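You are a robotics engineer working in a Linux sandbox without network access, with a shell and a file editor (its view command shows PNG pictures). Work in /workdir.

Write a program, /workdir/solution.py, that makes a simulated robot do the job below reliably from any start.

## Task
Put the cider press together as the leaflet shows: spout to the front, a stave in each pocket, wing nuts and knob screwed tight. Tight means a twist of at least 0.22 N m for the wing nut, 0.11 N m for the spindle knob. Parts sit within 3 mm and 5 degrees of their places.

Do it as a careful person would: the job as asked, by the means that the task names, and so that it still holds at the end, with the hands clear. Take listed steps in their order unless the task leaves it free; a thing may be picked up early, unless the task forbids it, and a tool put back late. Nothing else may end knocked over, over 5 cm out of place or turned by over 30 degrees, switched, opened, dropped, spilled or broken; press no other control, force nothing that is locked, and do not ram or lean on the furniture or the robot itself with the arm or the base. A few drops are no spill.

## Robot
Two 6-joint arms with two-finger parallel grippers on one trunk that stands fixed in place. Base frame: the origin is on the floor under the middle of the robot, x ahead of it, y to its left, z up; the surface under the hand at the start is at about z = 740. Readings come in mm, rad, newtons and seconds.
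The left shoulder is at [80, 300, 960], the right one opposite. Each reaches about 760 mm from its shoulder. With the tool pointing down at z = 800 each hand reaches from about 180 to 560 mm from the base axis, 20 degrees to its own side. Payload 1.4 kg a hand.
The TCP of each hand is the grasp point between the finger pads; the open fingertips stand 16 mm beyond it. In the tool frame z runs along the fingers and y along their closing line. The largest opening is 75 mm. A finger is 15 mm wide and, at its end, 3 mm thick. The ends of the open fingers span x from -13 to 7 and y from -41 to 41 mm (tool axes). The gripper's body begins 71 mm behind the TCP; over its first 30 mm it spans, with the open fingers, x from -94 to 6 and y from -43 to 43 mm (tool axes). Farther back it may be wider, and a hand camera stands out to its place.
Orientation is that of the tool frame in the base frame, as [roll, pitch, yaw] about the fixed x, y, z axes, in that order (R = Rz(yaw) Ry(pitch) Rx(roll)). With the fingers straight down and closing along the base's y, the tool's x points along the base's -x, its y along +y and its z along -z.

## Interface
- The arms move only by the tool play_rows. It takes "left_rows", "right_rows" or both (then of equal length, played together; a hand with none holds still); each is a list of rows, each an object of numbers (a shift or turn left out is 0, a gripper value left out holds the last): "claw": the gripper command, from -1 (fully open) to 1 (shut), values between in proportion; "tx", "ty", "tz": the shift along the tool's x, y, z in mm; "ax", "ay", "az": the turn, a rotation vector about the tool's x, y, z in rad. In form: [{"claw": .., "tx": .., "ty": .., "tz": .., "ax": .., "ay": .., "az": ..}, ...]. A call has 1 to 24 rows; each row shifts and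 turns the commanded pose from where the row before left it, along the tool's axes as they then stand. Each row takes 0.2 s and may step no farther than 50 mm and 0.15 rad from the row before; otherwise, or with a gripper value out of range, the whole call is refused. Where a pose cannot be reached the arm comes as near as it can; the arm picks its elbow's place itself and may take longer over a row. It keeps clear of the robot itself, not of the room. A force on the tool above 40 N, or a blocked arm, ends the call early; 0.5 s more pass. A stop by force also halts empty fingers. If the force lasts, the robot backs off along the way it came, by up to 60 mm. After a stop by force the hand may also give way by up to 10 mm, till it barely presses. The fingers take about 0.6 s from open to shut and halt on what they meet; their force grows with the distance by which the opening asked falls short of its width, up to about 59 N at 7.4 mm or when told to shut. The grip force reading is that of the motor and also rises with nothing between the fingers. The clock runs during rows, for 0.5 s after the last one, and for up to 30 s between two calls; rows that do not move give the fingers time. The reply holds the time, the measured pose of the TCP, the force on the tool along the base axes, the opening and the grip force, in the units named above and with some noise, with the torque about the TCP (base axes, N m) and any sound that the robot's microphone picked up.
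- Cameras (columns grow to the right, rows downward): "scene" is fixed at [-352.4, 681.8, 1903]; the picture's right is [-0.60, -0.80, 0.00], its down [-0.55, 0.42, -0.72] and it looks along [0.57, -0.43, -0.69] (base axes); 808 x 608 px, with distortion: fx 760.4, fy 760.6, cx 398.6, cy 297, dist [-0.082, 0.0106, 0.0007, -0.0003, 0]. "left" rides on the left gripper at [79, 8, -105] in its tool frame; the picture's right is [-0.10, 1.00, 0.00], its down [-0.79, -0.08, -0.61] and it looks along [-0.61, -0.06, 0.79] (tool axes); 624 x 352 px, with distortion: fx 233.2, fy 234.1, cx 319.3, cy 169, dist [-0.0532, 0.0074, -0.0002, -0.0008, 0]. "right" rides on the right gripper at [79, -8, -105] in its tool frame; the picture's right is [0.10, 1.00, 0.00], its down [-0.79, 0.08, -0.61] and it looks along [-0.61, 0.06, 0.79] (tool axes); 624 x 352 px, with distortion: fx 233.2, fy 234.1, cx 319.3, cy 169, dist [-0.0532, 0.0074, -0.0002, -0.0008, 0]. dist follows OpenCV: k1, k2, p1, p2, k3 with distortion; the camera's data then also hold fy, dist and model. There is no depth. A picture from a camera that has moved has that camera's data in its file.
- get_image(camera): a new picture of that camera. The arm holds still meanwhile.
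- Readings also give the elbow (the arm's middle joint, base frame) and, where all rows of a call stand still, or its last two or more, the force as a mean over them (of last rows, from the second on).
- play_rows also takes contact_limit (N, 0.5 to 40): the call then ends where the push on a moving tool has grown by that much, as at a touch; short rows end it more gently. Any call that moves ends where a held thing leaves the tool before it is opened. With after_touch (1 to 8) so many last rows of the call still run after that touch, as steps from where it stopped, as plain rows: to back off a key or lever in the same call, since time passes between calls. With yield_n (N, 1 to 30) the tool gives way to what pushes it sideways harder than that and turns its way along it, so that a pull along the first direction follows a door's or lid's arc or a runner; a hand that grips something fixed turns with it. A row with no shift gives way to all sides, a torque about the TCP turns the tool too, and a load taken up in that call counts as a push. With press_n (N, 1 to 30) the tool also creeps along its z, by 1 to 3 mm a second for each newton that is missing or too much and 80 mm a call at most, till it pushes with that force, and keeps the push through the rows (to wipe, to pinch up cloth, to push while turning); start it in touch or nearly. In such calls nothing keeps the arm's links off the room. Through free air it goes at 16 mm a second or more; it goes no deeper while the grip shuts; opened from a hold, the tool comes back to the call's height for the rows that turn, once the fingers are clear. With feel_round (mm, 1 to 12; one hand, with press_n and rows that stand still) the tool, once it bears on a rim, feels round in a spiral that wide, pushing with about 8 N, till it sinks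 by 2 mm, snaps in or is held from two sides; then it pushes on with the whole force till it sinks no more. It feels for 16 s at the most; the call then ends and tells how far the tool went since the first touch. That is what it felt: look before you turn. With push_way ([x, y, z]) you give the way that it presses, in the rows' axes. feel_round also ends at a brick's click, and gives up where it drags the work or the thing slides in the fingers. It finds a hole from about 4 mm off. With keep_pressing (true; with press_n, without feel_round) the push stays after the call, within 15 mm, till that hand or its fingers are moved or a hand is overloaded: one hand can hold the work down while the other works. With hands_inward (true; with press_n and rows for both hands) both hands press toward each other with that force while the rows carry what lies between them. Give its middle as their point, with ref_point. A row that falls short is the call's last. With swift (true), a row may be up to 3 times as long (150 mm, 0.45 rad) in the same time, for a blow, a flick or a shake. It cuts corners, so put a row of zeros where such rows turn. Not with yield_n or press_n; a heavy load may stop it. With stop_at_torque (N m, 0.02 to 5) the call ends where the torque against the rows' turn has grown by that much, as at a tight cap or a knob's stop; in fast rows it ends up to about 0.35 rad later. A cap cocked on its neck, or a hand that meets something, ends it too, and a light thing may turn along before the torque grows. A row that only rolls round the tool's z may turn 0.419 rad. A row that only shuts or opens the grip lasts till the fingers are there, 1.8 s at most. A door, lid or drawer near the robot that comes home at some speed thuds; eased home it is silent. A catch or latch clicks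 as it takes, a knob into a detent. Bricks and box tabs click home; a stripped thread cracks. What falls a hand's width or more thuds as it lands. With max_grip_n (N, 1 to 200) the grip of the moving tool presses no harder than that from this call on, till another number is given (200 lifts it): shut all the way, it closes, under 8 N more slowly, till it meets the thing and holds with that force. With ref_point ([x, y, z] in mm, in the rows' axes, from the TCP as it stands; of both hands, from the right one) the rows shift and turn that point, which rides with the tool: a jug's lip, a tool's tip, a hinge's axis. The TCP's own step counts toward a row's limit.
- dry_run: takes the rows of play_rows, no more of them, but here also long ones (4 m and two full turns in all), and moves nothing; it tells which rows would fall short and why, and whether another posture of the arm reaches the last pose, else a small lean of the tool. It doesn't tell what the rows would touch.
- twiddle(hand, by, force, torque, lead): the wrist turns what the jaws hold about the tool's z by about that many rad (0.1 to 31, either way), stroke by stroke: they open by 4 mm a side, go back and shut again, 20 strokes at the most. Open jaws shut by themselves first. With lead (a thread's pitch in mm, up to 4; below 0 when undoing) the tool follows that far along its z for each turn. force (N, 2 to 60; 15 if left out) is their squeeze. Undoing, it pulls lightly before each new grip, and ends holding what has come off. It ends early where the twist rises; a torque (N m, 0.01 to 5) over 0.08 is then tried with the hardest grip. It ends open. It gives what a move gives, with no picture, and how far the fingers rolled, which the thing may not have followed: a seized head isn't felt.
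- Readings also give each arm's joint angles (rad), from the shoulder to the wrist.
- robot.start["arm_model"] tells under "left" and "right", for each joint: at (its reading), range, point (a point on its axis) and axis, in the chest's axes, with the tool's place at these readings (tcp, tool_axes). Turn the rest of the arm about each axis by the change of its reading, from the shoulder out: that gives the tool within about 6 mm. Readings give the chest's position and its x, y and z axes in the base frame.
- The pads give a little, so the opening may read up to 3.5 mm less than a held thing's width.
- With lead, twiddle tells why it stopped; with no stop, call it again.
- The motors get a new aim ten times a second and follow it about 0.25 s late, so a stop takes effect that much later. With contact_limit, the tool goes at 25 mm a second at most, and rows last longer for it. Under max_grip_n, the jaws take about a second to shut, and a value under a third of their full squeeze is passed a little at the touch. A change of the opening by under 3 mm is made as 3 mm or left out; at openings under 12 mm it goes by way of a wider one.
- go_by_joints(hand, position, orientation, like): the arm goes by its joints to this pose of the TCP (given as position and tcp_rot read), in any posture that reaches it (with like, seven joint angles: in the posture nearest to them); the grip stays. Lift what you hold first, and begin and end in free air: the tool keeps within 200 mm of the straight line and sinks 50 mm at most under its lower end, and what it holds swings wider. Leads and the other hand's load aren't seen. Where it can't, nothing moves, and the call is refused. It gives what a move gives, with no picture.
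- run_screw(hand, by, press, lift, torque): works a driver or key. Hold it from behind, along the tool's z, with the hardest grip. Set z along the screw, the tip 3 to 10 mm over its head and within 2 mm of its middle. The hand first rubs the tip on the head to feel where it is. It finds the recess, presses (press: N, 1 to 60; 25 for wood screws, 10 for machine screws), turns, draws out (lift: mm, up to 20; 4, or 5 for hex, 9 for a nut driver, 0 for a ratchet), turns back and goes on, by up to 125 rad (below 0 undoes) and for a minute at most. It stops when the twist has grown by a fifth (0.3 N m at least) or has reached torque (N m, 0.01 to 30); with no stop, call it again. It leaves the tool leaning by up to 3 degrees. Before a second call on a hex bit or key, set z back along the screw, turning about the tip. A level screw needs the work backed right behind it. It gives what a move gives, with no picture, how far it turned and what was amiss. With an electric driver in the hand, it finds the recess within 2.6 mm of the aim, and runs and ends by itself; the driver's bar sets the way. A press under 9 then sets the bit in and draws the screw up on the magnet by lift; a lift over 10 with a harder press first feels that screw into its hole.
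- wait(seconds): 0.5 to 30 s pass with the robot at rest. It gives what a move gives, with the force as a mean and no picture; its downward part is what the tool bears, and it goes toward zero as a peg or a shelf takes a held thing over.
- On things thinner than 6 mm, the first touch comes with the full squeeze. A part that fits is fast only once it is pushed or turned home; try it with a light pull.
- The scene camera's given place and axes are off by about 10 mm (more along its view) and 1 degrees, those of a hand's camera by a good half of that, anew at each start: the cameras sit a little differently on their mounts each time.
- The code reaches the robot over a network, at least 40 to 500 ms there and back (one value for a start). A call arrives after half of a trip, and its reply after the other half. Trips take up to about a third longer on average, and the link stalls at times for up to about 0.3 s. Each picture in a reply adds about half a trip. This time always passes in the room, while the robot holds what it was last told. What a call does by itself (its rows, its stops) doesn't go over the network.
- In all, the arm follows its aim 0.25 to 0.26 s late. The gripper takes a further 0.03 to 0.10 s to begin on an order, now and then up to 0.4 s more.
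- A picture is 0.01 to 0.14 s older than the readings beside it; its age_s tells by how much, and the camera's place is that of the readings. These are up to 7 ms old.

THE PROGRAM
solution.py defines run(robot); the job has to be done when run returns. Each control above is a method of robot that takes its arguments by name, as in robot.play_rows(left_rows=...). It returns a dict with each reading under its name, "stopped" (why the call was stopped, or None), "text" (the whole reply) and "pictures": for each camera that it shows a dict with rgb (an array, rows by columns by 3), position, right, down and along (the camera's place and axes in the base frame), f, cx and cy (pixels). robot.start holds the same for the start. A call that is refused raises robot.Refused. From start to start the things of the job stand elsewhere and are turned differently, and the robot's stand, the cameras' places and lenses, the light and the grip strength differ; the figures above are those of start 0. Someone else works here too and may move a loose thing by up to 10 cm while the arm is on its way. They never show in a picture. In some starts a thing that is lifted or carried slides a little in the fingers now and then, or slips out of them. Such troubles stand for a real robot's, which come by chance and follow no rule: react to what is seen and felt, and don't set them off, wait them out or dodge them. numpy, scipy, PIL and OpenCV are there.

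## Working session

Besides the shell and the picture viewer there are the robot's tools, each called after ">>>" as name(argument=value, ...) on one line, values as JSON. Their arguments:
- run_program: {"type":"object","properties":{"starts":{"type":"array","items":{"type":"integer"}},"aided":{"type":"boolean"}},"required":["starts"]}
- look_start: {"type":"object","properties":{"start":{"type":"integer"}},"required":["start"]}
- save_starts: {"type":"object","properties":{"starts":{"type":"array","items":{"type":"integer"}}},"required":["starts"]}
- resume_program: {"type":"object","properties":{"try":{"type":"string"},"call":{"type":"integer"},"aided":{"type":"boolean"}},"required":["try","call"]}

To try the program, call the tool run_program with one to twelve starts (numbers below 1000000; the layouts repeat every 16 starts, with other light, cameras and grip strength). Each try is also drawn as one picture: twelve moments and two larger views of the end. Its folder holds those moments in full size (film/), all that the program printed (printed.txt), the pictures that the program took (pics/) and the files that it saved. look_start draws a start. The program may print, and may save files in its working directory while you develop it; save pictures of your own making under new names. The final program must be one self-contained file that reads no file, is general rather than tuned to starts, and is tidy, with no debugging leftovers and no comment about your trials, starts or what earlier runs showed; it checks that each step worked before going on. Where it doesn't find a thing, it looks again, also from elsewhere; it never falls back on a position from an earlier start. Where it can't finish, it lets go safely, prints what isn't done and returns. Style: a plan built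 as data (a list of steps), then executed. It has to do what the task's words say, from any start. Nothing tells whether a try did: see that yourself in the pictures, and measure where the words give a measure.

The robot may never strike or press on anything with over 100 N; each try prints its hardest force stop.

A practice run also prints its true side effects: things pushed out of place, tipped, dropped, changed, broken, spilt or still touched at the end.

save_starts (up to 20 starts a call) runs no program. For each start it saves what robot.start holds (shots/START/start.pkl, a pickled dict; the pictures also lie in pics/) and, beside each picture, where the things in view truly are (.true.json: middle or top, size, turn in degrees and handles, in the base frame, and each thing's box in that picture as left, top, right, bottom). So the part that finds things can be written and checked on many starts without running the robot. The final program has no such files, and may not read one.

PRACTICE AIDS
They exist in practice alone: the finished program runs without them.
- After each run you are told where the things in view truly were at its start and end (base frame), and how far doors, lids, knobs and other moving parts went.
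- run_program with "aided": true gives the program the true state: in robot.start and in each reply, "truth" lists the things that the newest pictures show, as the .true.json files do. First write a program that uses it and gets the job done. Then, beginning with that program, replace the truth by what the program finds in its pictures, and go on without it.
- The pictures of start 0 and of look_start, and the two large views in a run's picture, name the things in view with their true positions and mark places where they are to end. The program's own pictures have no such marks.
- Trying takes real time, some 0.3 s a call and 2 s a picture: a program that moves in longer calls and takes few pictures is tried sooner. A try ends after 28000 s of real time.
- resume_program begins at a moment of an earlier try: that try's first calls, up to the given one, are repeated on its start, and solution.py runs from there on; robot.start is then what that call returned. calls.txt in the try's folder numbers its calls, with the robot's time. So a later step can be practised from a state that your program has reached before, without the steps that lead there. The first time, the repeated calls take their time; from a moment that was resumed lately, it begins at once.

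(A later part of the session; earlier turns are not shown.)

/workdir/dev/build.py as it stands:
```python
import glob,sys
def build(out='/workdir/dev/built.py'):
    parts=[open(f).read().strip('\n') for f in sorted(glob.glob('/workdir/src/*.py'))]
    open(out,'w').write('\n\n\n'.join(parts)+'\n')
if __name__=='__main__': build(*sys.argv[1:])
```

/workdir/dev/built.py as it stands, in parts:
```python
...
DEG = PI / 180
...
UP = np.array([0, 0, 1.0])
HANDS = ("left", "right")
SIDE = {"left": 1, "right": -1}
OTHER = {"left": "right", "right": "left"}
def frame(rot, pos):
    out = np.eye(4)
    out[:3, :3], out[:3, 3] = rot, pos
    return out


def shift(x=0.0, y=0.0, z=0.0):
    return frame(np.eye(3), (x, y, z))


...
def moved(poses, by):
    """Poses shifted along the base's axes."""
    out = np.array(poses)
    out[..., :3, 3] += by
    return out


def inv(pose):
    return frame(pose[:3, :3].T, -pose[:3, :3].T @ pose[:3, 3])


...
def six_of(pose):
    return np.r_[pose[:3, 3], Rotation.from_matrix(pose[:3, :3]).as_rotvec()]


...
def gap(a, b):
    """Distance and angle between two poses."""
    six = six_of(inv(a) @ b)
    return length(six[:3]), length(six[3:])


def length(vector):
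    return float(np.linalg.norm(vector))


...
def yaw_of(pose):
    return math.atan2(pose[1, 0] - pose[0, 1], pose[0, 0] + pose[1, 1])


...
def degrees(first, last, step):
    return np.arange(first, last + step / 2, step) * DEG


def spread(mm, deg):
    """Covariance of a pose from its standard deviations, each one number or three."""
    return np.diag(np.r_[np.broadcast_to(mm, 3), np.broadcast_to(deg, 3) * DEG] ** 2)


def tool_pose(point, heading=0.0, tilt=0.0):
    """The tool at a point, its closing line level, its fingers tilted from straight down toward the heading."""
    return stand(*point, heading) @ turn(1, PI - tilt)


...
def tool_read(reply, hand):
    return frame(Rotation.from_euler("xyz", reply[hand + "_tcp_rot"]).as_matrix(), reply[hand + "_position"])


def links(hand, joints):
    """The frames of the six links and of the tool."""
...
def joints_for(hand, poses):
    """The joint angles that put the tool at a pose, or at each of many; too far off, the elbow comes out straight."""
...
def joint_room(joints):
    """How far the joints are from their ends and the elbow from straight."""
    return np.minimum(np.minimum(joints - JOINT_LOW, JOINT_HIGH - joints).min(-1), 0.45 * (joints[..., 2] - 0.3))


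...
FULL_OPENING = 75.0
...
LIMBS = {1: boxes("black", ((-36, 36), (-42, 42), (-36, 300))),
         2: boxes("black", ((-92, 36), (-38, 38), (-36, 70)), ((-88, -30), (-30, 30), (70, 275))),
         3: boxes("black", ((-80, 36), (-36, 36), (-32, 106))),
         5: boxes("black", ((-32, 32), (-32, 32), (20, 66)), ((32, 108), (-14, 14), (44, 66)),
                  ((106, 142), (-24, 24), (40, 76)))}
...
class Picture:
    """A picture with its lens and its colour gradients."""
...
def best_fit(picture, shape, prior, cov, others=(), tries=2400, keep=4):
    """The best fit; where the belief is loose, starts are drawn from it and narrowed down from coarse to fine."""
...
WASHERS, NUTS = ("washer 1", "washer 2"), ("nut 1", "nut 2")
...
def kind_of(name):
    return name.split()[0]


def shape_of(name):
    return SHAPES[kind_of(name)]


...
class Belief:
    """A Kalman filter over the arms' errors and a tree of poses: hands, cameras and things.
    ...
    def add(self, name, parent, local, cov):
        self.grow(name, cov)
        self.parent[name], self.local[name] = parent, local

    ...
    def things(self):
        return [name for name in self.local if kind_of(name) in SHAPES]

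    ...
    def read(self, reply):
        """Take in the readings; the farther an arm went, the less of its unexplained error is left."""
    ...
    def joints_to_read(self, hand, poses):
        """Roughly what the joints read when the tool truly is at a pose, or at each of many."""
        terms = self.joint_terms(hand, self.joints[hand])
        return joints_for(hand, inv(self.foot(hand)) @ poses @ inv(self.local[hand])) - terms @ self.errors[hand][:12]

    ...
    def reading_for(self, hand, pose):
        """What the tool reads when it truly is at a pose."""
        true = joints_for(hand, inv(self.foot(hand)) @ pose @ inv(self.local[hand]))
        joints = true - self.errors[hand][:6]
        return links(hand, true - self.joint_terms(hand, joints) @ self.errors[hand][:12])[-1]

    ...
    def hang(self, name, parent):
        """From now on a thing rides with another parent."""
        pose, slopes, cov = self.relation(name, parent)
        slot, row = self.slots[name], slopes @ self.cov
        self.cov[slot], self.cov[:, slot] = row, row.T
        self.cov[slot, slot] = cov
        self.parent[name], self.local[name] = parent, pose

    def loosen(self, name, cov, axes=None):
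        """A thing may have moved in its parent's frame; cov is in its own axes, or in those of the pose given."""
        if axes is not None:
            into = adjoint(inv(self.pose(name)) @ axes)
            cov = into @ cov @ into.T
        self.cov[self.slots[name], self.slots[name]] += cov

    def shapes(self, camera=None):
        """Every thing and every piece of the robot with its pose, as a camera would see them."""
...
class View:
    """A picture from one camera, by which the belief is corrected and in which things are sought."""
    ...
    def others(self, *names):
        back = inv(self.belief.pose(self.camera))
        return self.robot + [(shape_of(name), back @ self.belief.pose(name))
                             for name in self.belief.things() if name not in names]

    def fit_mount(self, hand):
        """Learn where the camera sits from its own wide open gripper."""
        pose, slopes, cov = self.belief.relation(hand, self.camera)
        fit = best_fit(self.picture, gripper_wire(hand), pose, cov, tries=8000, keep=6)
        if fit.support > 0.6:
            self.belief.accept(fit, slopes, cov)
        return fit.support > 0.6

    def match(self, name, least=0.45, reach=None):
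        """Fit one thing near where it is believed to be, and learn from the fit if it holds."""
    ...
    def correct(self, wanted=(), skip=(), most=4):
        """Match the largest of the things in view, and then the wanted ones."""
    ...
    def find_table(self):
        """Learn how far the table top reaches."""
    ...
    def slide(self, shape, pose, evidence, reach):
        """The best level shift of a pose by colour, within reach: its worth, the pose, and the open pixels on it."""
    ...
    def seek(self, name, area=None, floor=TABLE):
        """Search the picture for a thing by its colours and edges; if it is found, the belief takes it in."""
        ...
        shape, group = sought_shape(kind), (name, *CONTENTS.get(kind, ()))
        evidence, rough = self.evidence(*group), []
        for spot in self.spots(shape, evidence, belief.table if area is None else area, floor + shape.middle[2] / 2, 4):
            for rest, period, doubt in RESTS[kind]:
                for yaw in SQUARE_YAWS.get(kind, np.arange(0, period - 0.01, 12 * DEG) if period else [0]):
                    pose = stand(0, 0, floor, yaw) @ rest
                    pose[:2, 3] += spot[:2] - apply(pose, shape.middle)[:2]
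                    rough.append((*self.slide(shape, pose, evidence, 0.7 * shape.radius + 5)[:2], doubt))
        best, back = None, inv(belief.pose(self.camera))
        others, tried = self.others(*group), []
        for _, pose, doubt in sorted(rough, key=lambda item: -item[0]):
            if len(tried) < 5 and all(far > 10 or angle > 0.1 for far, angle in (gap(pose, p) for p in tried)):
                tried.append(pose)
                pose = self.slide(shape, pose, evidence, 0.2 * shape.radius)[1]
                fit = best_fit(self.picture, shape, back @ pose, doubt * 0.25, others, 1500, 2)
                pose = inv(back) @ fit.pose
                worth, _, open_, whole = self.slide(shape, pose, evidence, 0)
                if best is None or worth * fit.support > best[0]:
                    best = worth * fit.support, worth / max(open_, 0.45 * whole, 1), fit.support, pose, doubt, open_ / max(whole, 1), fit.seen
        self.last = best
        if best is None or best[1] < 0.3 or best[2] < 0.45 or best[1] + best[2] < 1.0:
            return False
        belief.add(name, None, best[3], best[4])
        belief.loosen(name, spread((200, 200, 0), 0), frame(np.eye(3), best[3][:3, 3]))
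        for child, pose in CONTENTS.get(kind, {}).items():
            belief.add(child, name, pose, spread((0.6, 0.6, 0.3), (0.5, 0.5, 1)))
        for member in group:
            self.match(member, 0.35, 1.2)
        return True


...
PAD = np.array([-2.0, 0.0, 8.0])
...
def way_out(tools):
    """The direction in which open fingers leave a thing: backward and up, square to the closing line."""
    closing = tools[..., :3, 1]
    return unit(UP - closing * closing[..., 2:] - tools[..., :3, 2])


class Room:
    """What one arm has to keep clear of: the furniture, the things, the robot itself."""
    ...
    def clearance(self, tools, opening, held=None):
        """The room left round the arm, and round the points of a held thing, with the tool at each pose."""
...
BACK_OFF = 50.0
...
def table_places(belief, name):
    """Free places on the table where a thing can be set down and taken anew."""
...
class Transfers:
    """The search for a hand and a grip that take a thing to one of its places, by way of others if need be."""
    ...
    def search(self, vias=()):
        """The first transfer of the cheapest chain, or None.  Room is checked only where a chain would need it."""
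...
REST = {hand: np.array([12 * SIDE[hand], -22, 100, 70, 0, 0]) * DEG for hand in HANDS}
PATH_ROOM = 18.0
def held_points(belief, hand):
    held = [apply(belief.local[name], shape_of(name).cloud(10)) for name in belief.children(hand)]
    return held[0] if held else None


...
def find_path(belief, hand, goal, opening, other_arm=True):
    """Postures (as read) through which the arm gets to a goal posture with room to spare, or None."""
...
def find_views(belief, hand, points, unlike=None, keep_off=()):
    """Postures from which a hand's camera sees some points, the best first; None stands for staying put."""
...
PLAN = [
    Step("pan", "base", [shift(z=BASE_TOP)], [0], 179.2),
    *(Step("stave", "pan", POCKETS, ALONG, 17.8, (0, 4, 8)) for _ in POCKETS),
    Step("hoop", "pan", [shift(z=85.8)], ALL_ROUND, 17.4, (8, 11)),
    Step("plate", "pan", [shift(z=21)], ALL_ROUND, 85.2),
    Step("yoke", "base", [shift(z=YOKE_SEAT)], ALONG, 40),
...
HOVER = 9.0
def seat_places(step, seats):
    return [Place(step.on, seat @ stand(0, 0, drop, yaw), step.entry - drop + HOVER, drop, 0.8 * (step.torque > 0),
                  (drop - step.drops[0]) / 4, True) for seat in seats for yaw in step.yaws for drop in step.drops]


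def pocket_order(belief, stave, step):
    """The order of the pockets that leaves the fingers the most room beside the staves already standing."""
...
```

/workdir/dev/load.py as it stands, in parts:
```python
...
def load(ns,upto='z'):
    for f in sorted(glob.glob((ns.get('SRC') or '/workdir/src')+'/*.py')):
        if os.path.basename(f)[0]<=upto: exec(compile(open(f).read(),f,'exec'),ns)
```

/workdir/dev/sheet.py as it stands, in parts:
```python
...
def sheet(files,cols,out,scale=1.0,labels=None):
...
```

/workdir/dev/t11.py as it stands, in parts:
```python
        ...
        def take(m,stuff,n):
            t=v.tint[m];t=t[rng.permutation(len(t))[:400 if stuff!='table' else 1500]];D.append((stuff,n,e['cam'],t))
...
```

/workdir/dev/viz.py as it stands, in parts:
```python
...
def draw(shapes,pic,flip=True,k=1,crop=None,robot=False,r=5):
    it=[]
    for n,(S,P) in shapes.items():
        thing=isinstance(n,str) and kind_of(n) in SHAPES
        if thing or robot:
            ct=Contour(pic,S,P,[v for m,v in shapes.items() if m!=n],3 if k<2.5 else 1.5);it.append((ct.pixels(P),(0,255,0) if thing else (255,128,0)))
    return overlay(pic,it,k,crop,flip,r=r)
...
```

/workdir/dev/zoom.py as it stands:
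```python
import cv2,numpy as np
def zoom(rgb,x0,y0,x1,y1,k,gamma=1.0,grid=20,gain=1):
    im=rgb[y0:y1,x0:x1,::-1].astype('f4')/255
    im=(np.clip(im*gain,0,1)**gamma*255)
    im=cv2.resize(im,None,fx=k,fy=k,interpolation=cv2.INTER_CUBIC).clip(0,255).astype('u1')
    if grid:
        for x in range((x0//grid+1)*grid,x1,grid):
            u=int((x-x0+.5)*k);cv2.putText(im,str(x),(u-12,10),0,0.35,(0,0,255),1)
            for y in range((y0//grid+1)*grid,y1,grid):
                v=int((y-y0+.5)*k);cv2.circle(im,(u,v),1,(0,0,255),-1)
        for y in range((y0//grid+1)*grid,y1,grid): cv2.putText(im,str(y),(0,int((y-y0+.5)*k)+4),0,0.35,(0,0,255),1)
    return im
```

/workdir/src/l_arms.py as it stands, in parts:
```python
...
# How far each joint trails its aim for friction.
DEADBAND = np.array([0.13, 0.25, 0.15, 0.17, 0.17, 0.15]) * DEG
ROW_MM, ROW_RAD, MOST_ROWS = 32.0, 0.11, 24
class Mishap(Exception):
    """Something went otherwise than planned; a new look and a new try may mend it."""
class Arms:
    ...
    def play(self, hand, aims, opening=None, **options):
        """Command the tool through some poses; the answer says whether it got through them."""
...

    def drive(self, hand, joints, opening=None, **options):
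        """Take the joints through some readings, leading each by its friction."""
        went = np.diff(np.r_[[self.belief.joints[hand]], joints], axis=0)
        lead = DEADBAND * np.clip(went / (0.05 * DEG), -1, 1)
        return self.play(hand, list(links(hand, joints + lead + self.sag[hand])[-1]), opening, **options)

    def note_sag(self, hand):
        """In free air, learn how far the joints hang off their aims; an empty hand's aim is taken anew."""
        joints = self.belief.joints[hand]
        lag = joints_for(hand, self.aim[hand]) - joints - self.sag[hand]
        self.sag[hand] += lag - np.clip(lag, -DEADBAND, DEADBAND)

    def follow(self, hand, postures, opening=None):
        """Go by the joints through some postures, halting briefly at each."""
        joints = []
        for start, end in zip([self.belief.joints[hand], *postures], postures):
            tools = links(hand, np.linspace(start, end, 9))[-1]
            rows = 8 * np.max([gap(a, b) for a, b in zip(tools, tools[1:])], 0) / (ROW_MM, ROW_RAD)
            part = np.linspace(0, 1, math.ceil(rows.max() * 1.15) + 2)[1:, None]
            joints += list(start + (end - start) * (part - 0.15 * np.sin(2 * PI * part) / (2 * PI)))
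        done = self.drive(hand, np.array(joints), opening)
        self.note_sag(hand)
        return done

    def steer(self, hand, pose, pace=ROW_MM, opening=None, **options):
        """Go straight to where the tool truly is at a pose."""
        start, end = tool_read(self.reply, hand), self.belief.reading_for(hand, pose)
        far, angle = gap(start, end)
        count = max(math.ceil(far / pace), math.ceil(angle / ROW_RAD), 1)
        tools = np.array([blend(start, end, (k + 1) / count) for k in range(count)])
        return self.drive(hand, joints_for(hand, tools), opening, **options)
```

```bash
cd /workdir; python - <<'E'
import re
s=open('src/l_arms.py').read()
s=s.replace("DEADBAND = np.array([0.13, 0.25, 0.15, 0.17, 0.17, 0.15]) * DEG","DEADBAND = np.array([0.05, 0.24, 0.15, 0.12, 0.12, 0.1]) * DEG")
old=s[s.index("    def drive("):s.index("    def follow(")]
new='''    def drive(self, hand, joints, opening=None, free=True, **options):
        """Take the joints through some readings, leading each by its friction; in free air, learn their sag."""
        went = np.diff(np.r_[[self.belief.joints[hand]], joints], axis=0)
        lead = DEADBAND * np.clip(went / (0.15 * DEG), -1, 1)
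        done = self.play(hand, list(links(hand, joints + lead + self.sag[hand])[-1]), opening, **options)
        if done and free:
            short = joints[-1] - self.belief.joints[hand]
            self.sag[hand] += short - 0.7 * np.clip(short, -0.2 * DEG, 0.2 * DEG)
        return done

'''
s=s.replace(old,new)
s=s.replace('''        done = self.drive(hand, np.array(joints), opening)
        self.note_sag(hand)
        return done
''','''        return self.drive(hand, np.array(joints), opening)
''')
open('src/l_arms.py','w').write(s)

s=open('src/h_sight.py').read()
old=s[s.index("        best, back = None, inv(belief.pose(self.camera))"):s.index("        belief.add(name, None, best[3], best[4])")]
new='''        found, tried, back, others = [], [], inv(belief.pose(self.camera)), self.others(*group)
        for _, pose, doubt in sorted(rough, key=lambda item: -item[0]):
            if len(tried) < 5 and all(far > 10 or angle > 0.1 for far, angle in (gap(pose, p) for p in tried)):
                tried.append(pose)
                pose = self.slide(shape, pose, evidence, 0.2 * shape.radius)[1]
                fit = best_fit(self.picture, shape, back @ pose, doubt * 0.25, others, 1500, 2)
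                pose = inv(back) @ fit.pose
                worth, _, open_, whole = self.slide(shape, pose, evidence, 0)
                colour = worth / max(open_, 0.45 * whole, 1)
                if colour > 0.3 and fit.support > 0.45 and colour + fit.support > 1:
                    found.append((worth * fit.support, pose, doubt))
        if not found:
            return False
        _, pose, doubt = max(found, key=lambda item: item[0])
'''
s=s.replace(old,new).replace("belief.add(name, None, best[3], best[4])","belief.add(name, None, pose, doubt)").replace("frame(np.eye(3), best[3][:3, 3])","shift(*pose[:3, 3])")
open('src/h_sight.py','w').write(s)
E
cat > src/n_look.py <<'E'
# ---------------------------------------------------------------- getting about and looking

SOUGHT = ("leaflet", "pan", "wheel", "base", "rack", "plate", "hoop", "yoke", "cradle", "rest", *NUTS, "knob")
# Postures that leave the scene camera a free view, and poses (of the left hand) that overlook the table.
PARKED = {hand: np.array([85 * SIDE[hand], -15, 125, 65, 0, 0]) * DEG for hand in HANDS}
LOOKOUTS = (((330, 370, 1020), 15, 15), ((340, 250, 1080), -15, 22), ((340, 150, 1010), -35, 12))


def lookout(hand, point, heading, tilt):
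    return joints_for(hand, tool_pose(np.multiply(point, (1, SIDE[hand], 1)), heading * SIDE[hand] * DEG, tilt * DEG))


class Scout(Arms):
    """Arms that find their way and look at things."""

    def travel(self, hand, joints, opening=None):
        """Go to a posture by a free path; the other arm makes way if it must."""
        wide = self.belief.opening[hand] if opening is None else opening
        path = find_path(self.belief, hand, joints, wide)
        if path is None and find_path(self.belief, hand, joints, wide, False) is not None:
            self.retire(OTHER[hand])
            path = find_path(self.belief, hand, joints, wide)
        if path is None:
            raise Mishap(f"the {hand} arm finds no free path")
        if not self.follow(hand, path[1:], opening):
            raise Mishap(f"the {hand} arm was stopped on its way: {self.reply['stopped']}")

    def retire(self, hand):
        path = find_path(self.belief, hand, REST[hand], self.belief.opening[hand])
        if path is not None and length(self.belief.joints[hand] - REST[hand]) > 0.1:
            self.follow(hand, path[1:])

    def make_way(self, hand, tools, opening):
        """Send the other arm to rest if it stands near any of the poses that this hand is to take."""
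        room = Room(self.belief, hand)
        room.items = room.items[-1 - len(LIMBS):]
        if room.clearance(np.array(tools), opening, held_points(self.belief, hand)).min() < PATH_ROOM:
            self.retire(OTHER[hand])

    def look(self, camera, *wanted, most=3):
        view = self.view(camera)
        view.correct(wanted, most=most)
        return view

    def survey(self):
        """Learn the cameras' mounts, the table and where every thing is."""
        for hand in HANDS:
            View(self.belief, hand, self.reply["pictures"][hand]).fit_mount(hand)
        for hand in HANDS:
            self.follow(hand, [np.r_[self.belief.joints[hand][0], REST[hand][1:]], PARKED[hand]])
        scene = self.view("scene")
        scene.find_table()
        self.seek_missing(scene)
        for pose in LOOKOUTS:
            for hand in HANDS:
                self.follow(hand, [lookout(hand, *pose)])
                self.seek_missing(self.look(hand, most=8))
        scene = self.look("scene", most=8)
        self.seek_missing(scene)

    def seek_missing(self, view):
        for name in SOUGHT:
            if name not in self.belief.local:
                view.seek(name)

    def observe(self, hand, points, wanted, keep_off=()):
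        """Look at some points with the free hand, from the side of where the working hand sees them."""
        sight = points.mean(0) - self.belief.pose(OTHER[hand] + " camera")[:3, 3]
        for joints in find_views(self.belief, hand, points, sight, keep_off)[:4]:
            path = () if joints is None else find_path(self.belief, hand, joints, FULL_OPENING)
            if path is not None:
                if len(path):
                    self.follow(hand, path[1:], FULL_OPENING)
                return self.look(hand, *wanted)
        return None
E
cat > src/o_handle.py <<'E'
# ---------------------------------------------------------------- taking and putting

ROUND = ("plate", "washer", "knob")


class Handler(Scout):
    """Arms that take things and put them in their places."""

    def fetch(self, name, hand, grip):
        """Take a thing, checking by eye where it lies and by the opening that it is held."""
        belief = self.belief

        def tool(far=0.0):
            pose = belief.pose(name) @ grip.pose
            return moved(pose, far * way_out(pose))

        self.make_way(hand, [tool(), tool(BACK_OFF)], grip.opening)
        self.travel(hand, belief.joints_to_read(hand, tool(BACK_OFF)), grip.opening)
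        for far in (22, 0):
            belief.loosen(name, spread(0.5, 0.5))
            if not self.look(hand, name).fits[name].good:
                raise Mishap(f"the {name} is not where it was")
            self.steer(hand, tool(far), 12)
        for _ in range(2):
            if gap(belief.pose(hand), tool())[0] > 1.5:
                self.steer(hand, tool())
        self.play(hand, [self.aim[hand]], 0)
        if abs(belief.opening[hand] + 1.5 - grip.width) > 3:
            raise Mishap(f"the fingers closed to {belief.opening[hand]} mm on the {name}")
        belief.hang(name, hand)
        self.grips[hand] = grip
        belief.loosen(name, spread((0.7, 2, 0.7), (2, 1.5, 2)), belief.pose(hand) @ shift(*PAD))
        self.steer(hand, moved(belief.pose(hand), (28 if kind_of(name) == "stave" else 20) * UP), 8)
        self.check_hold(name)

    def check_hold(self, name, *others):
        """See how a thing sits in the fingers."""
        belief, hand = self.belief, self.belief.parent[name]
        if abs(belief.opening[hand] + 1.5 - self.grips[hand].width) > 3:
            raise Mishap(f"the {name} has left the fingers")
        belief.loosen(name, spread((0.7, 0.2, 0.7), (0.4, 1.5, 0.4)), belief.pose(hand) @ shift(*PAD))
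        view = self.view(hand)
        view.match(name)
        view.correct(others, skip=[name], most=2)
        return view

    def tool_for(self, name, place, height=0.0):
        """The tool's pose with which the held thing is that far above its place."""
        return moved(self.belief.pose(place.parent) @ place.pose @ inv(self.belief.local[name]), height * UP)

    def off(self, name, place):
        """How a thing is off its place, in the axes of that place."""
        return six_of(inv(self.belief.pose(place.parent) @ place.pose) @ self.belief.pose(name))

    def put(self, name, place):
        belief, hand = self.belief, self.belief.parent[name]
        width = self.grips[hand].width
        self.make_way(hand, [self.tool_for(name, place, height) for height in (0, place.rise)], width)
        self.travel(hand, belief.joints_to_read(hand, self.tool_for(name, place, place.rise)))
        if place.final:
            self.insert(name, place)
        else:
            self.check_hold(name)
        self.steer(hand, self.tool_for(name, place, 0 if place.drop else -3), 14, free=False)
        self.let_go(name, place)

    def insert(self, name, place):
        belief, hand, entry = self.belief, self.belief.parent[name], place.rise - HOVER
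        for attempt in range(4):
            self.check_hold(name, place.parent)
            self.steer(hand, self.tool_for(name, place, entry + 4))
            self.check_hold(name, place.parent)
            self.steer(hand, self.tool_for(name, place, entry - 8), 2, free=False)
            if self.off(name, place)[2] < entry - 3:
                return
            self.play(hand, [self.aim[hand]], press_n=8, feel_round=4, push_way=(-belief.pose(hand)[2, :3]).tolist())
            self.aim[hand] = tool_read(self.reply, hand)
            if self.off(name, place)[2] < entry - 3:
                return
            self.steer(hand, self.tool_for(name, place, place.rise))
        raise Mishap(f"the {name} does not go in")

    def let_go(self, name, place):
        belief, hand = self.belief, self.belief.parent[name]
        grip = self.grips.pop(hand)
        self.steer(hand, belief.pose(hand), free=False)
        belief.hang(name, place.parent)
        self.play(hand, [self.aim[hand]], grip.opening)
        belief.local[name] = shift(z=-place.drop) @ belief.local[name]
        belief.loosen(name, spread(1.5, 2))
        tool = belief.pose(hand)
        self.steer(hand, moved(tool, BACK_OFF * way_out(tool)), 15)
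        self.look(hand, name)
E
cat > src/q_job.py <<'E'
# ---------------------------------------------------------------- the job


class Job(Handler):
    def __init__(self, robot):
        super().__init__(robot)
        self.grips, self.seated, self.seats = {}, [], {}

    def bring(self, name, goals):
        """Take a thing to one of some places, by way of the table if one grip will not do."""
        for _ in range(10):
            held = self.grips.get(self.belief.parent[name])
            rise = 28 if kind_of(name) == "stave" else 20
            transfer = Transfers(self.belief, name, goals, rise, held=held).search()
            if transfer is None or transfer.cost > 14:
                transfer = Transfers(self.belief, name, goals, rise, held=held).search(
                    table_places(self.belief, name)) or transfer
            if transfer is None:
                raise Mishap(f"no grip takes the {name} to its place")
            if not held:
                self.fetch(name, transfer.hand, transfer.grip)
                continue
            self.put(name, transfer.place)
            if any(transfer.place is goal for goal in goals):
                return transfer.place
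        raise Mishap(f"the {name} does not get to its place")

    def do(self, step):
        belief = self.belief
        seats = self.seats.setdefault(step.name, list(step.seats))
        name = min((n for n in belief.things() if kind_of(n) == step.name and n not in self.seated),
                   key=lambda n: belief.pose(n)[0, 3])
        if step.name == "stave" and len(seats) == len(step.seats):
            seats[:] = pocket_order(belief, name, step)
        place = self.bring(name, seat_places(step, seats[:1] if step.name == "stave" else seats))
        seats.pop(int(np.argmin([length(seat[:3, 3] - place.pose[:3, 3]) for seat in seats])))
        self.seated.append(name)
E
cat > dev/harness.py <<'E'
"""Development harness: logs calls, saves checkpoints, resumes."""
import sys,os,glob,pickle,time,json,traceback,functools
sys.path.insert(0,'/workdir/dev')
import built as S
from built import *
np.set_printoptions(precision=1,suppress=True,linewidth=190)
cv2.setNumThreads(1)
class Spy:
    def __init__(s,robot,n=0):
        s.robot,s.start,s.n,s.Refused=robot,robot.start,n,robot.Refused;s.f=open('log.txt','w');s.t=time.time();s.job=None;s.pic=0
    def say(s,*a): print('%d|%.0fs'%(s.n,time.time()-s.t),*a,file=s.f,flush=True)
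    def __getattr__(s,name):
        def call(**k):
            r=getattr(s.robot,name)(**k);s.n+=1
            if name=='get_image':
                s.last=(k['camera'],r['pictures'][k['camera']],r.get('truth'))
            else:
                hs=[h for h in HANDS if h+'_rows' in k or k.get('hand')==h] or HANDS
                rows=k.get(hs[0]+'_rows',[]);extra={a:(np.round(b,2).tolist() if isinstance(b,(list,float)) else b) for a,b in k.items() if 'rows' not in a}
                notes=[l for l in r['text'].split('\n') if not l.startswith(('time_s','left','right','chest'))]
                s.say('   ',name[:4],len(rows),extra or '',*[f"{h[0]} {np.array(r[h+'_position'])} F{np.array(r[h+'_wrist_force'])} T{r[h+'_ft_torque']} w{r[h+'_grip_width']}" for h in hs],*notes)
            return r
        return call
def wrap_all(spy):
    def wrap(cls,name,before=None,after=None):
        f=getattr(cls,name);f=getattr(f,'orig',f)
        def g(self,*a,**k):
            if before:before(self,*a,**k)
            r=f(self,*a,**k)
            if after:after(self,r,*a,**k)
            return r
        g.orig=f;setattr(cls,name,g)
    def viewed(j,v,cam):
        b=dict(j.belief.__dict__);b['cov']=b['cov'].astype('f4');v.n=spy.n
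        pickle.dump(dict(cam=cam,pic={k:x for k,x in spy.last[1].items()},belief=b,truth=spy.last[2]),open(f'v{spy.n:04d}.pkl','wb'))
    wrap(Arms,'view',after=viewed)
    def matched(v,r,name,*a,**k):
        f=v.fits[name];spy.say('      ',v.camera[0].upper(),name,'ok' if r else 'NO','sup %.2f seen %d sur %.0f'%(f.support,f.seen,getattr(f,'surprise',-1)),*((f.offset[:3],f.offset[3:]/DEG) if hasattr(f,'offset') else ()))
        if hasattr(v,'n'):pickle.dump((v.belief.shapes(v.camera).keys().__len__(),{n:p for n,(s,p) in v.belief.shapes(v.camera).items()}),open(f'p{v.n:04d}.pkl','wb'))
    wrap(View,'match',after=matched)
    wrap(View,'seek',after=lambda v,r,name,*a,**k:spy.say('      seek',name,r))
    def offed(j,r,name,place): spy.say('     off',name,r[:3],r[3:]/DEG)
    wrap(Handler,'off',after=offed)
    ti=lambda T:round(math.degrees(math.acos(min(1,-T[2,2]))))
    wrap(Handler,'fetch',before=lambda j,n,h,g:spy.say('FETCH',n,h,'w',g.width,'tilt',ti(j.belief.pose(n)@g.pose),'at',j.belief.pose(n)[:3,3]))
    wrap(Handler,'put',before=lambda j,n,p:spy.say('PUT',n,p.parent,p.pose[:3,3],'yaw %.0f'%(yaw_of(p.pose)/DEG),'tilt',ti(j.tool_for(n,p)),'drop',p.drop),after=lambda j,r,n,p:j.off(n,p))
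    wrap(Scout,'travel',before=lambda j,h,*a:spy.say('  travel',h))
    wrap(Mishap,'__init__',before=lambda e,*a:spy.say('MISHAP',*a))
def save(job,spy,k,tag=''):
    d={a:b for a,b in job.__dict__.items() if a!='robot'};d['reply']={a:b for a,b in d['reply'].items() if a!='pictures'}
    pickle.dump((spy.n,k,d),open('c%04d.pkl'%spy.n,'wb'));spy.say('CHECKPOINT',k,tag)
    with open('/workdir/dev/checkpoints.txt','a') as f:f.write(json.dumps([os.getcwd()+'/c%04d.pkl'%spy.n,d['reply']['left_position'],d['reply']['right_position']])+'\n')
def begin(robot):
    """The job and the number of the next step; resumes where a checkpoint has the same readings."""
    spy=Spy(robot);wrap_all(spy)
    if robot.start.get('time_s',0)==0 and 'scene' in robot.start.get('pictures',{}) and 'left_position' in robot.start:
        job=Job(spy);job.survey();job.robot.wait(seconds=0.5);save(job,spy,0);return job,spy,0
    r=robot.start;here=np.r_[r['left_position'],r['right_position']]
    C=[json.loads(l) for l in open('/workdir/dev/checkpoints.txt')][::-1]
    path=min(C,key=lambda c:round(np.abs(np.r_[c[1],c[2]]-here).max()))
    n,k,d=pickle.load(open(path[0],'rb'));print('resumed',path[0],'step',k,'off %.1f'%np.abs(np.r_[path[1],path[2]]-here).max())
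    job=Job.__new__(Job);job.__dict__.update(d);job.robot=spy;spy.n=n;job.reply=r;job.belief.read(r);return job,spy,k
def steps(robot,last=99,count=99):
    job,spy,k0=begin(robot)
    for k in range(k0,min(last+1,len(PLAN),k0+count)):
        t=time.time();n=spy.n
        try: job.do(PLAN[k])
        except Mishap as e: print('step',k,'MISHAP',e);break
        job.robot.wait(seconds=0.5);save(job,spy,k+1);print('step',k,PLAN[k].name,'done: call',spy.n,'(%d calls, %.0f s)'%(spy.n-n,time.time()-t))
    return job,spy
E
cat > dev/show.py <<'E'
"""python dev/show.py RUN call call ... : pictures with the belief after each was used."""
import sys;sys.path.insert(0,'/workdir/dev')
from built import *
import pickle,glob,os
exec(open('/workdir/dev/viz.py').read())
def rundir(r): return sorted(glob.glob(f'/workdir/runs/{r}*'))[0]
def shot(run,n):
    d=pickle.load(open(f'{rundir(run)}/v{n:04d}.pkl','rb'));B=Belief();B.__dict__.update(d['belief']);B.cov=B.cov.astype(float);return d,B
if __name__=='__main__':
    run=sys.argv[1];ims=[];labs=[];k=float(os.environ.get('K',1.5));crop=eval(os.environ.get('CROP','None'))
    for a in sys.argv[2:]:
        n=int(a.rstrip('r'));d,B=shot(run,n);sh=B.shapes(d['cam']+' camera');pic=Picture(d['pic'])
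        if os.path.exists(f'{rundir(run)}/p{n:04d}.pkl') and not os.environ.get('PRIOR'):
            P=pickle.load(open(f'{rundir(run)}/p{n:04d}.pkl','rb'))[1];sh={m:(sh[m][0] if m in sh else shape_of(m),p) for m,p in P.items()}
        ims.append(draw({} if a.endswith('r') else sh,pic,d['cam']!='scene',k if d['cam']!='scene' or crop else k*.58,crop,r=4));labs.append(f"{n} {d['cam']}")
    sheet(ims,int(os.environ.get('COLS',2 if len(ims)>1 else 1)),'/workdir/view/a.png',1,labs)
E
cat > solution.py <<'E'
import sys;sys.path.insert(0,'/workdir/dev')
from harness import *
def run(robot): steps(robot,1)
E
python dev/build.py; python -c "
import sys;sys.path.insert(0,'dev')
from harness import *
for h in HANDS:print(links(h,REST[h])[-1])"
```

```text
[[  -0.8   -0.2    0.5  293.1]
 [  -0.2    1.     0.1  349.6]
 [  -0.5    0.    -0.8 1087.3]
 [   0.     0.     0.     1. ]]
[[  -0.8    0.2    0.5  293.1]
 [   0.2    1.    -0.1 -349.6]
 [  -0.5    0.    -0.8 1087.3]
 [   0.     0.     0.     1. ]]
```

>>> run_program(starts=[0])

```text
start 0: the program crashed; ended at 90 s after 37 calls; force stops 1, the hardest at 48 N; side effects: press pan is still touched; picture: runs/014_start0/film.png
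truly, at the start (base frame, mm): juice pan middle [364.0, -302.0, 752.0], turned 85.0 degrees; oak stave middle [307.0, 337.0, 796.0], turned -96.0 degrees; oak stave middle [303.0, 303.0, 796.0], turned -96.0 degrees; oak stave middle [300.0, 269.0, 796.0], turned -96.0 degrees; oak stave middle [296.0, 235.0, 796.0], turned -96.0 degrees; oak stave middle [293.0, 201.0, 796.0], turned -96.0 degrees; oak stave middle [371.0, 313.0, 796.0], turned -96.0 degrees; oak stave middle [367.0, 279.0, 796.0], turned -96.0 degrees; oak stave middle [364.0, 245.0, 796.0], turned -96.0 degrees; oak stave middle [360.0, 211.0, 796.0], turned -96.0 degrees; basket hoop middle [613.0, 237.0, 750.0], turned 102.0 degrees; pressing plate middle [519.0, 449.0, 790.0], turned 140.0 degrees; press yoke middle [679.0, 59.0, 792.0], turned -178.0 degrees; post washer middle [309.0, 16.0, 755.0], turned -79.0 degrees; post washer middle [319.0, -35.0, 755.0], turned -79.0 degrees; hand wheel middle [545.0, -217.0, 746.0], turned -88.0 degrees
truly, at the end (base frame, mm): juice pan middle [405.0, 2.0, 847.0], turned -91.0 degrees; oak stave middle [307.0, 337.0, 796.0], turned -96.0 degrees; oak stave middle [303.0, 303.0, 796.0], turned -96.0 degrees; oak stave middle [300.0, 269.0, 796.0], turned -96.0 degrees; oak stave middle [296.0, 235.0, 796.0], turned -96.0 degrees; oak stave middle [293.0, 201.0, 796.0], turned -96.0 degrees; oak stave middle [371.0, 313.0, 796.0], turned -96.0 degrees; oak stave middle [367.0, 279.0, 796.0], turned -96.0 degrees; oak stave middle [364.0, 245.0, 796.0], turned -96.0 degrees; oak stave middle [360.0, 211.0, 796.0], turned -96.0 degrees; basket hoop middle [613.0, 237.0, 750.0], turned 102.0 degrees; pressing plate middle [519.0, 449.0, 790.0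], turned 140.0 degrees; press yoke middle [679.0, 59.0, 792.0], turned -178.0 degrees; post washer middle [309.0, 16.0, 755.0], turned -79.0 degrees; post washer middle [319.0, -35.0, 755.0], turned -79.0 degrees; hand wheel middle [545.0, -217.0, 746.0], turned -88.0 degrees
Traceback (most recent call last):
  File "solution.py", line 3, in run
    def run(robot): steps(robot,1)
                    ~~~~~^^^^^^^^^
  File "/workdir/dev/harness.py", line 67, in steps
    try: job.do(PLAN[k])
         ~~~~~~^^^^^^^^^
  File "/workdir/dev/built.py", line 1851, in do
    place = self.bring(name, seat_places(step, seats[:1] if step.name == "stave" else seats))
  File "/workdir/dev/built.py", line 1839, in bring
    self.put(name, transfer.place)
    ~~~~~~~~^^^^^^^^^^^^^^^^^^^^^^
  File "/workdir/dev/harness.py", line 29, in g
    r=f(self,*a,**k)
  File "/workdir/dev/built.py", line 1786, in put
    self.let_go(name, place)
    ~~~~~~~~~~~^^^^^^^^^^^^^
  File "/workdir/dev/built.py", line 1807, in let_go
    self.steer(hand, belief.pose(hand), free=False)
    ~~~~~~~~~~^^^^^^^^^^^^^^^^^^^^^^^^^^^^^^^^^^^^^
  File "/workdir/dev/built.py", line 1593, in steer
    return self.drive(hand, joints_for(hand, tools), opening, **options)
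           ~~~~~~~~~~^^^^^^^^^^^^^^^^^^^^^^^^^^^^^^^^^^^^^^^^^^^^^^^^^^^
  File "/workdir/dev/built.py", line 1571, in drive
    done = self.play(hand, list(links(hand, joints + lead + self.sag[hand])[-1]), opening, **options)
  File "/workdir/dev/built.py", line 1559, in play
    self.reply = self.robot.play_rows(**{hand + "_rows": rows[k:k + MOST_ROWS]}, **options)
                 ~~~~~~~~~~~~~~~~~~~~^^^^^^^^^^^^^^^^^^^^^^^^^^^^^^^^^^^^^^^^^^^^^^^^^^^^^^
  File "/workdir/dev/harness.py", line 14, in call
    r=getattr(s.robot,name)(**k);s.n+=1
Refused: row 1 steps farther than a row can; nothing moved
```

```bash
cd /workdir; sed -n '/CHECKPOINT/,$p' runs/014_start0/log.txt | cut -c1-220; python dev/show.py 014 21 27 30 32
```

```text
19|46s CHECKPOINT 0 
19|47s FETCH pan right w 3 tilt 25 at [ 353.3 -302.4  740.1]
19|47s   travel right
20|51s     play 22  r [ 423.1 -266.4  807.4] F[-2.4 -0.3  1.1] T[0.04, -0.01, 0.07] w13.6
21|52s        R wheel ok sup 0.76 seen 561 sur 1 [ 0.4 -1.   0.5] [ 0.1 -0.2 -0. ]
21|52s        R knob ok sup 0.99 seen 27 sur 0 [ 0.1 -0.6  0. ] [ 0. -0. -1.]
21|52s        R pan ok sup 0.71 seen 1295 sur 1 [ 0.6 -0.3  0.6] [ 0.3 -0.  -0.2]
22|53s     play 3  r [ 424.2 -272.6  781.9] F[-1.6 -0.3  1.4] T[0.02, 0.02, -0.01] w13.6
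23|54s        R wheel ok sup 0.75 seen 558 sur 2 [ 0.8 -0.1 -0.4] [-0.  -0.2  0. ]
23|54s        R knob ok sup 0.99 seen 18 sur 0 [-0.1 -0.2  0.1] [-0.   0.   3.1]
23|55s        R pan ok sup 0.72 seen 1500 sur 1 [0.2 0.1 0.5] [ 0.  -0.2 -0. ]
24|56s     play 2  r [ 424.8 -277.8  760.4] F[0.7 0.4 1.1] T[0.01, 0.03, -0.01] w13.6
25|56s     play 1  r [ 425.1 -277.8  760.3] F[-1.8  0.5  0.5] T[0.08, -0.27, -0.05] w3.1
26|58s     play 3  r [ 428.3 -276.9  772.5] F[-0.7 -0.5 -6.1] T[0.06, -0.42, -0.06] w3.1
27|59s        R pan ok sup 0.69 seen 1513 sur 0 [-0.1  0.  -0.2] [-0.1  0.2  0.2]
27|59s        R wheel ok sup 0.73 seen 562 sur 2 [-0.6  0.6 -0.1] [-0.1 -0.1  0.1]
27|59s        R knob ok sup 0.99 seen 24 sur 2 [-0.1 -0.4  0.4] [-0.1  0.   2.7]
27|59s PUT pan base [ 0.   0.  24.8] yaw 0 tilt 25 drop 0
28|62s     play 11  l [ 292.7  351.  1086.8] F[ 1.8 -1.2  2. ] T[0.02, 0.06, -0.03] w75.0
28|62s   travel right
29|68s     play 24  r [ 362.2 -191.   986.8] F[-0.4 -0.3 -6.8] T[0.38, 0.01, -0.06] w3.1
30|73s     play 24  r [353.8 -55.1 982.2] F[-6.5 -3.2 -8.4] T[-0.11, 0.38, 0.08] w3.1
31|74s     play 1  r [356.8 -53.8 970.1] F[-3.4 -2.2 -3.1] T[-0.15, 0.09, 0.02] w3.1
32|76s        R pan ok sup 0.69 seen 1505 sur 1 [ 0.  -0.1  0.4] [-0.4 -0.4  0.1]
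32|76s        R hoop NO sup 0.00 seen 0 sur -1
32|76s        R rack NO sup 0.00 seen 0 sur -1
32|76s        R yoke NO sup 0.00 seen 0 sur -1
32|76s        R cradle NO sup 0.00 seen 0 sur -1
32|76s        R rest ok sup 0.54 seen 111 sur 2 [1.  2.2 0.9] [ 0.4 -0.1 -0. ]
32|76s        R base ok sup 0.84 seen 36 sur 0 [-0.   0.1  0.3] [ 0. -0.  0.]
33|78s     play 2  r [357.5 -52.8 970. ] F[-6.  -3.5 -3.6] T[-0.27, 0.13, 0.13] w3.1
34|79s        R pan ok sup 0.69 seen 1505 sur 0 [-0.1 -0.1 -0.2] [-0.2  0.   0.1]
34|79s        R hoop NO sup 0.00 seen 0 sur -1
34|79s        R rack NO sup 0.00 seen 0 sur -1
34|79s        R yoke NO sup 0.00 seen 0 sur -1
34|79s        R cradle NO sup 0.00 seen 0 sur -1
34|79s        R rest ok sup 0.54 seen 112 sur 19 [1.5 2.1 0.2] [ 0.3 -0.1  0. ]
34|79s        R base ok sup 0.84 seen 37 sur 1 [ 0.2 -0.1  0.5] [ 0. -0. -0.]
35|83s     play 15  r [357.3 -51.5 966.8] F[-5.7 -4.6  2.1] T[-0.23, -0.14, 0.27] w3.1
35|83s      off pan [-20.7 -17.9 172.1] [-3.4  3.5 -0.2]
36|87s     play 14  r [345.2 -30.8 877.2] F[ 0.7  0.1 -4.8] T[-0.19, 0.55, 0.02] w3.3 stops so far: 1, the hardest at 48 N stopped in row 14 (right hand): the force on the tool passed its limit at 48 N (the readings are Traceback (most recent call last):
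  File "/workdir/dev/show.py", line 12, in <module>
    n=int(a.rstrip('r'));d,B=shot(run,n);sh=B.shapes(d['cam']+' camera');pic=Picture(d['pic'])
                             ~~~~^^^^^^^
  File "/workdir/dev/show.py", line 8, in shot
    d=pickle.load(open(f'{rundir(run)}/v{n:04d}.pkl','rb'));B=Belief();B.__dict__.update(d['belief']);B.cov=B.cov.astype(float);return d,B
                  ~~~~^^^^^^^^^^^^^^^^^^^^^^^^^^^^^^^^^^^^
FileNotFoundError: [Errno 2] No such file or directory: '/workdir/runs/014_start0/v0030.pkl'
```

```bash
cd /workdir; python dev/show.py 014 21 27 32 34; python - <<'E'
import sys;sys.path.insert(0,'dev')
from show import *
np.set_printoptions(precision=1,suppress=True,linewidth=190)
for n in (27,32,34):
    d,B=shot('014',n);print(n,B.joints['right']/DEG,joint_room(B.joints['right']),six_of(inv(B.pose('base'))@B.pose('pan'))*[1,1,1,57,57,57])
    T=B.pose('base')@shift(z=24.8+183)@inv(B.local['pan']);print(joints_for('right',B.reading_for('right',T))/DEG,B.joints_to_read('right',T)/DEG,six_of(B.local['right'])*[1,1,1,57,57,57])
E
```

```text
27 [  8.   35.6 107.   36.5  24.1  82.7] 0.6157572514076075 [ -89.9 -299.    11.1   -1.1   -0.5  172.6]
[ 35.2  29.8  68.5  77.1 -25.3 -74.5] [ 35.2  29.8  68.5  77.2 -25.1 -74.5] [ 0.  -0.   0.1 -0.   0.  -0. ]
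32 [ 35.2  29.8  68.5  83.1 -24.4 -74.3] 0.08622785355232954 [-20.6 -19.6 198.8  -4.2   4.5  -0.2]
[ 35.3  29.6  68.8  76.8 -25.3 -74.3] [ 35.3  29.6  68.8  76.8 -25.3 -74.3] [-0.  0.  0.  0.  0.  0.]
34 [ 35.1  29.6  68.9  82.4 -24.7 -74.1] 0.09768332667730073 [-20.1 -19.3 198.7  -4.6   4.   -0.2]
[ 35.   29.5  68.9  76.6 -26.1 -74.3] [ 35.   29.6  68.9  76.6 -26.1 -74.3] [ 0.2  0.   0.1 -0.   0.   0. ]
```

View /workdir/view/a.png

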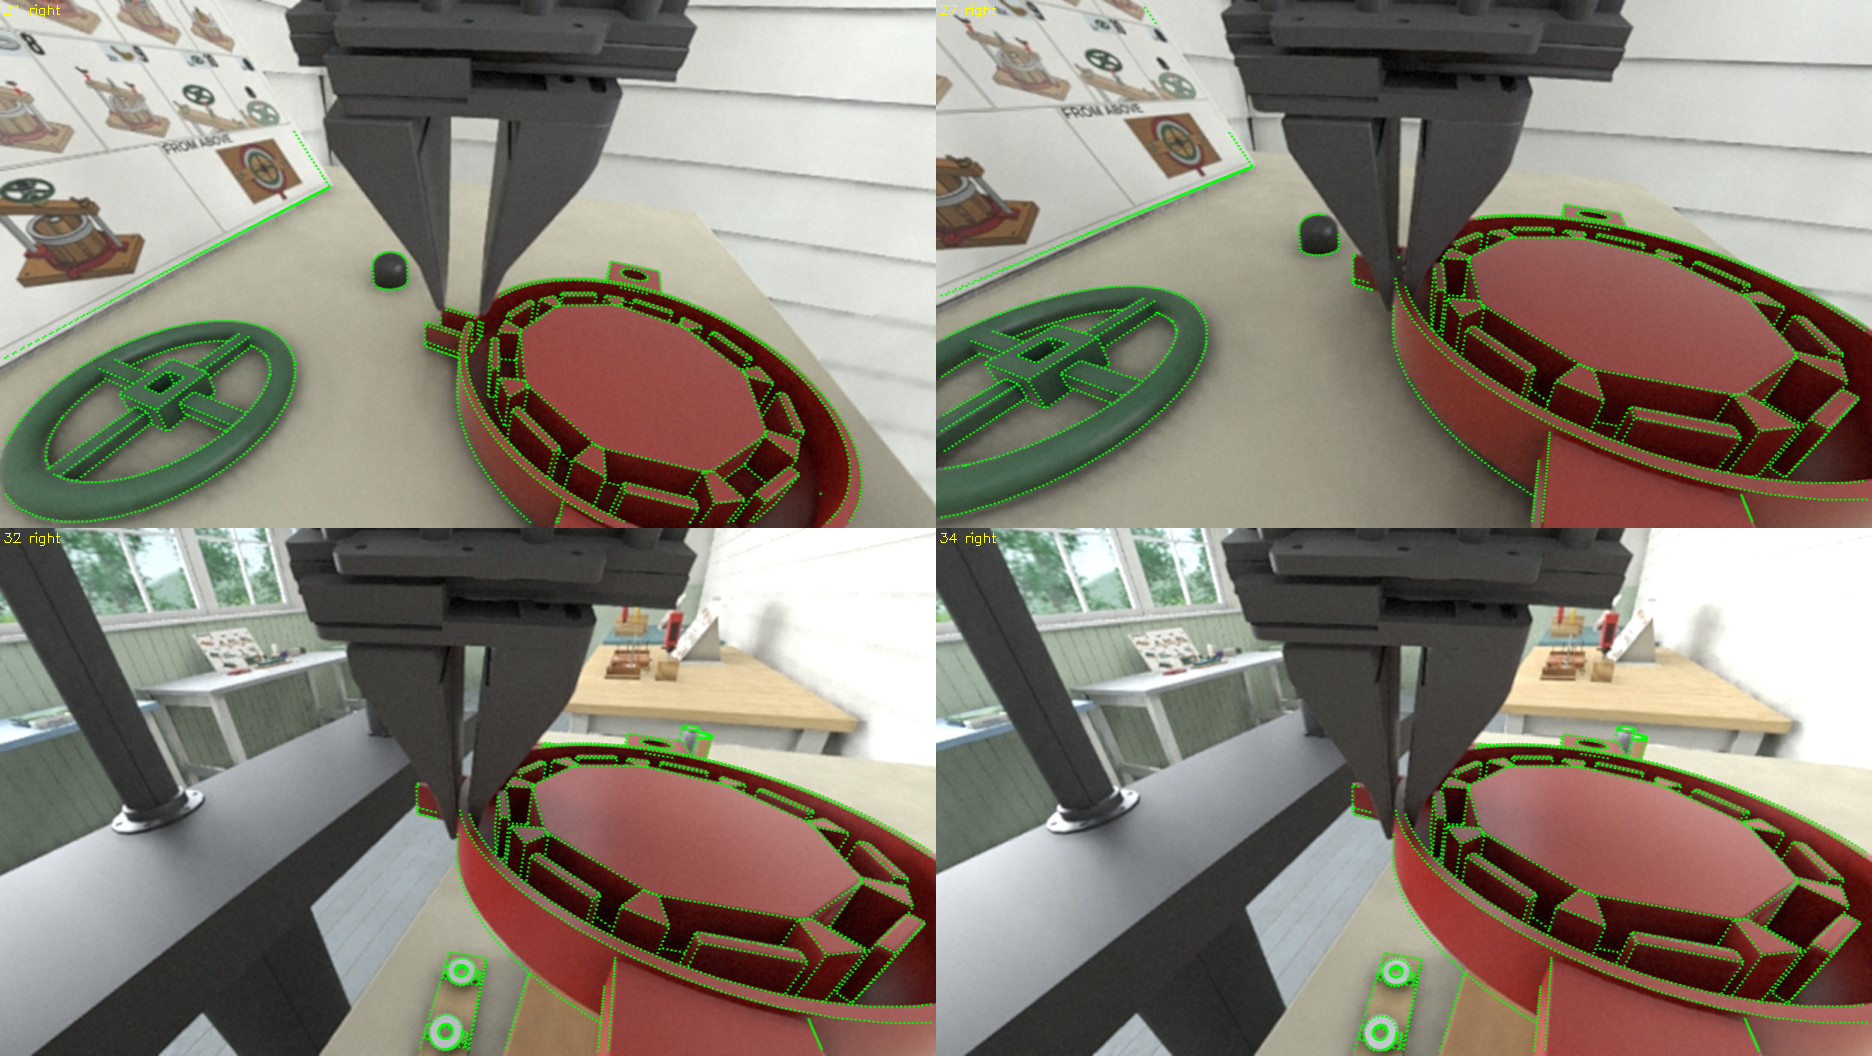

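```bash
cd /workdir; tail -3 runs/014_start0/log.txt | cut -c1-900; cat > solution.py <<'E'
import sys;sys.path.insert(0,'/workdir/dev')
from harness import *
def run(robot):
    job,spy,k=begin(robot);B=job.belief
    t=Transfers(B,'pan',seat_places(PLAN[0],PLAN[0].seats),20).search();h=t.hand;log=[]
    job.fetch('pan',h,t.grip);job.sag[h][:]=0
    rng=np.random.default_rng(0)
    job.follow(h,[B.joints_to_read(h,moved(B.pose(h),150*UP))])
    for i in range(14):
        q=np.array([rng.uniform(-25,5),rng.uniform(-5,15),rng.uniform(75,90),rng.uniform(30,80),rng.uniform(-40,40),rng.uniform(-100,100)])*DEG
        job.sag[h][:]=0;q0=B.joints[h].copy();job.follow(h,[q])
        r=robot.wait(seconds=1)
        log.append((q0,q,joints_for(h,job.aim[h]),B.joints[h].copy(),B.local['pan'].copy(),r[h+'_wrist_force'],r[h+'_ft_torque'],joints_for(h,tool_read(r,h))))
        print((log[-1][2]-log[-1][3])/DEG,(log[-1][2]-log[-1][-1])/DEG,r[h+'_wrist_force'],r[h+'_ft_torque'])
    pickle.dump(log,open('log.pkl','wb'))
E
```

```text
35|83s     play 15  r [357.3 -51.5 966.8] F[-5.7 -4.6  2.1] T[-0.23, -0.14, 0.27] w3.1
35|83s      off pan [-20.7 -17.9 172.1] [-3.4  3.5 -0.2]
36|87s     play 14  r [345.2 -30.8 877.2] F[ 0.7  0.1 -4.8] T[-0.19, 0.55, 0.02] w3.3 stops so far: 1, the hardest at 48 N stopped in row 14 (right hand): the force on the tool passed its limit at 48 N (the readings are from after the stop); the commanded pose is now the measured one
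```

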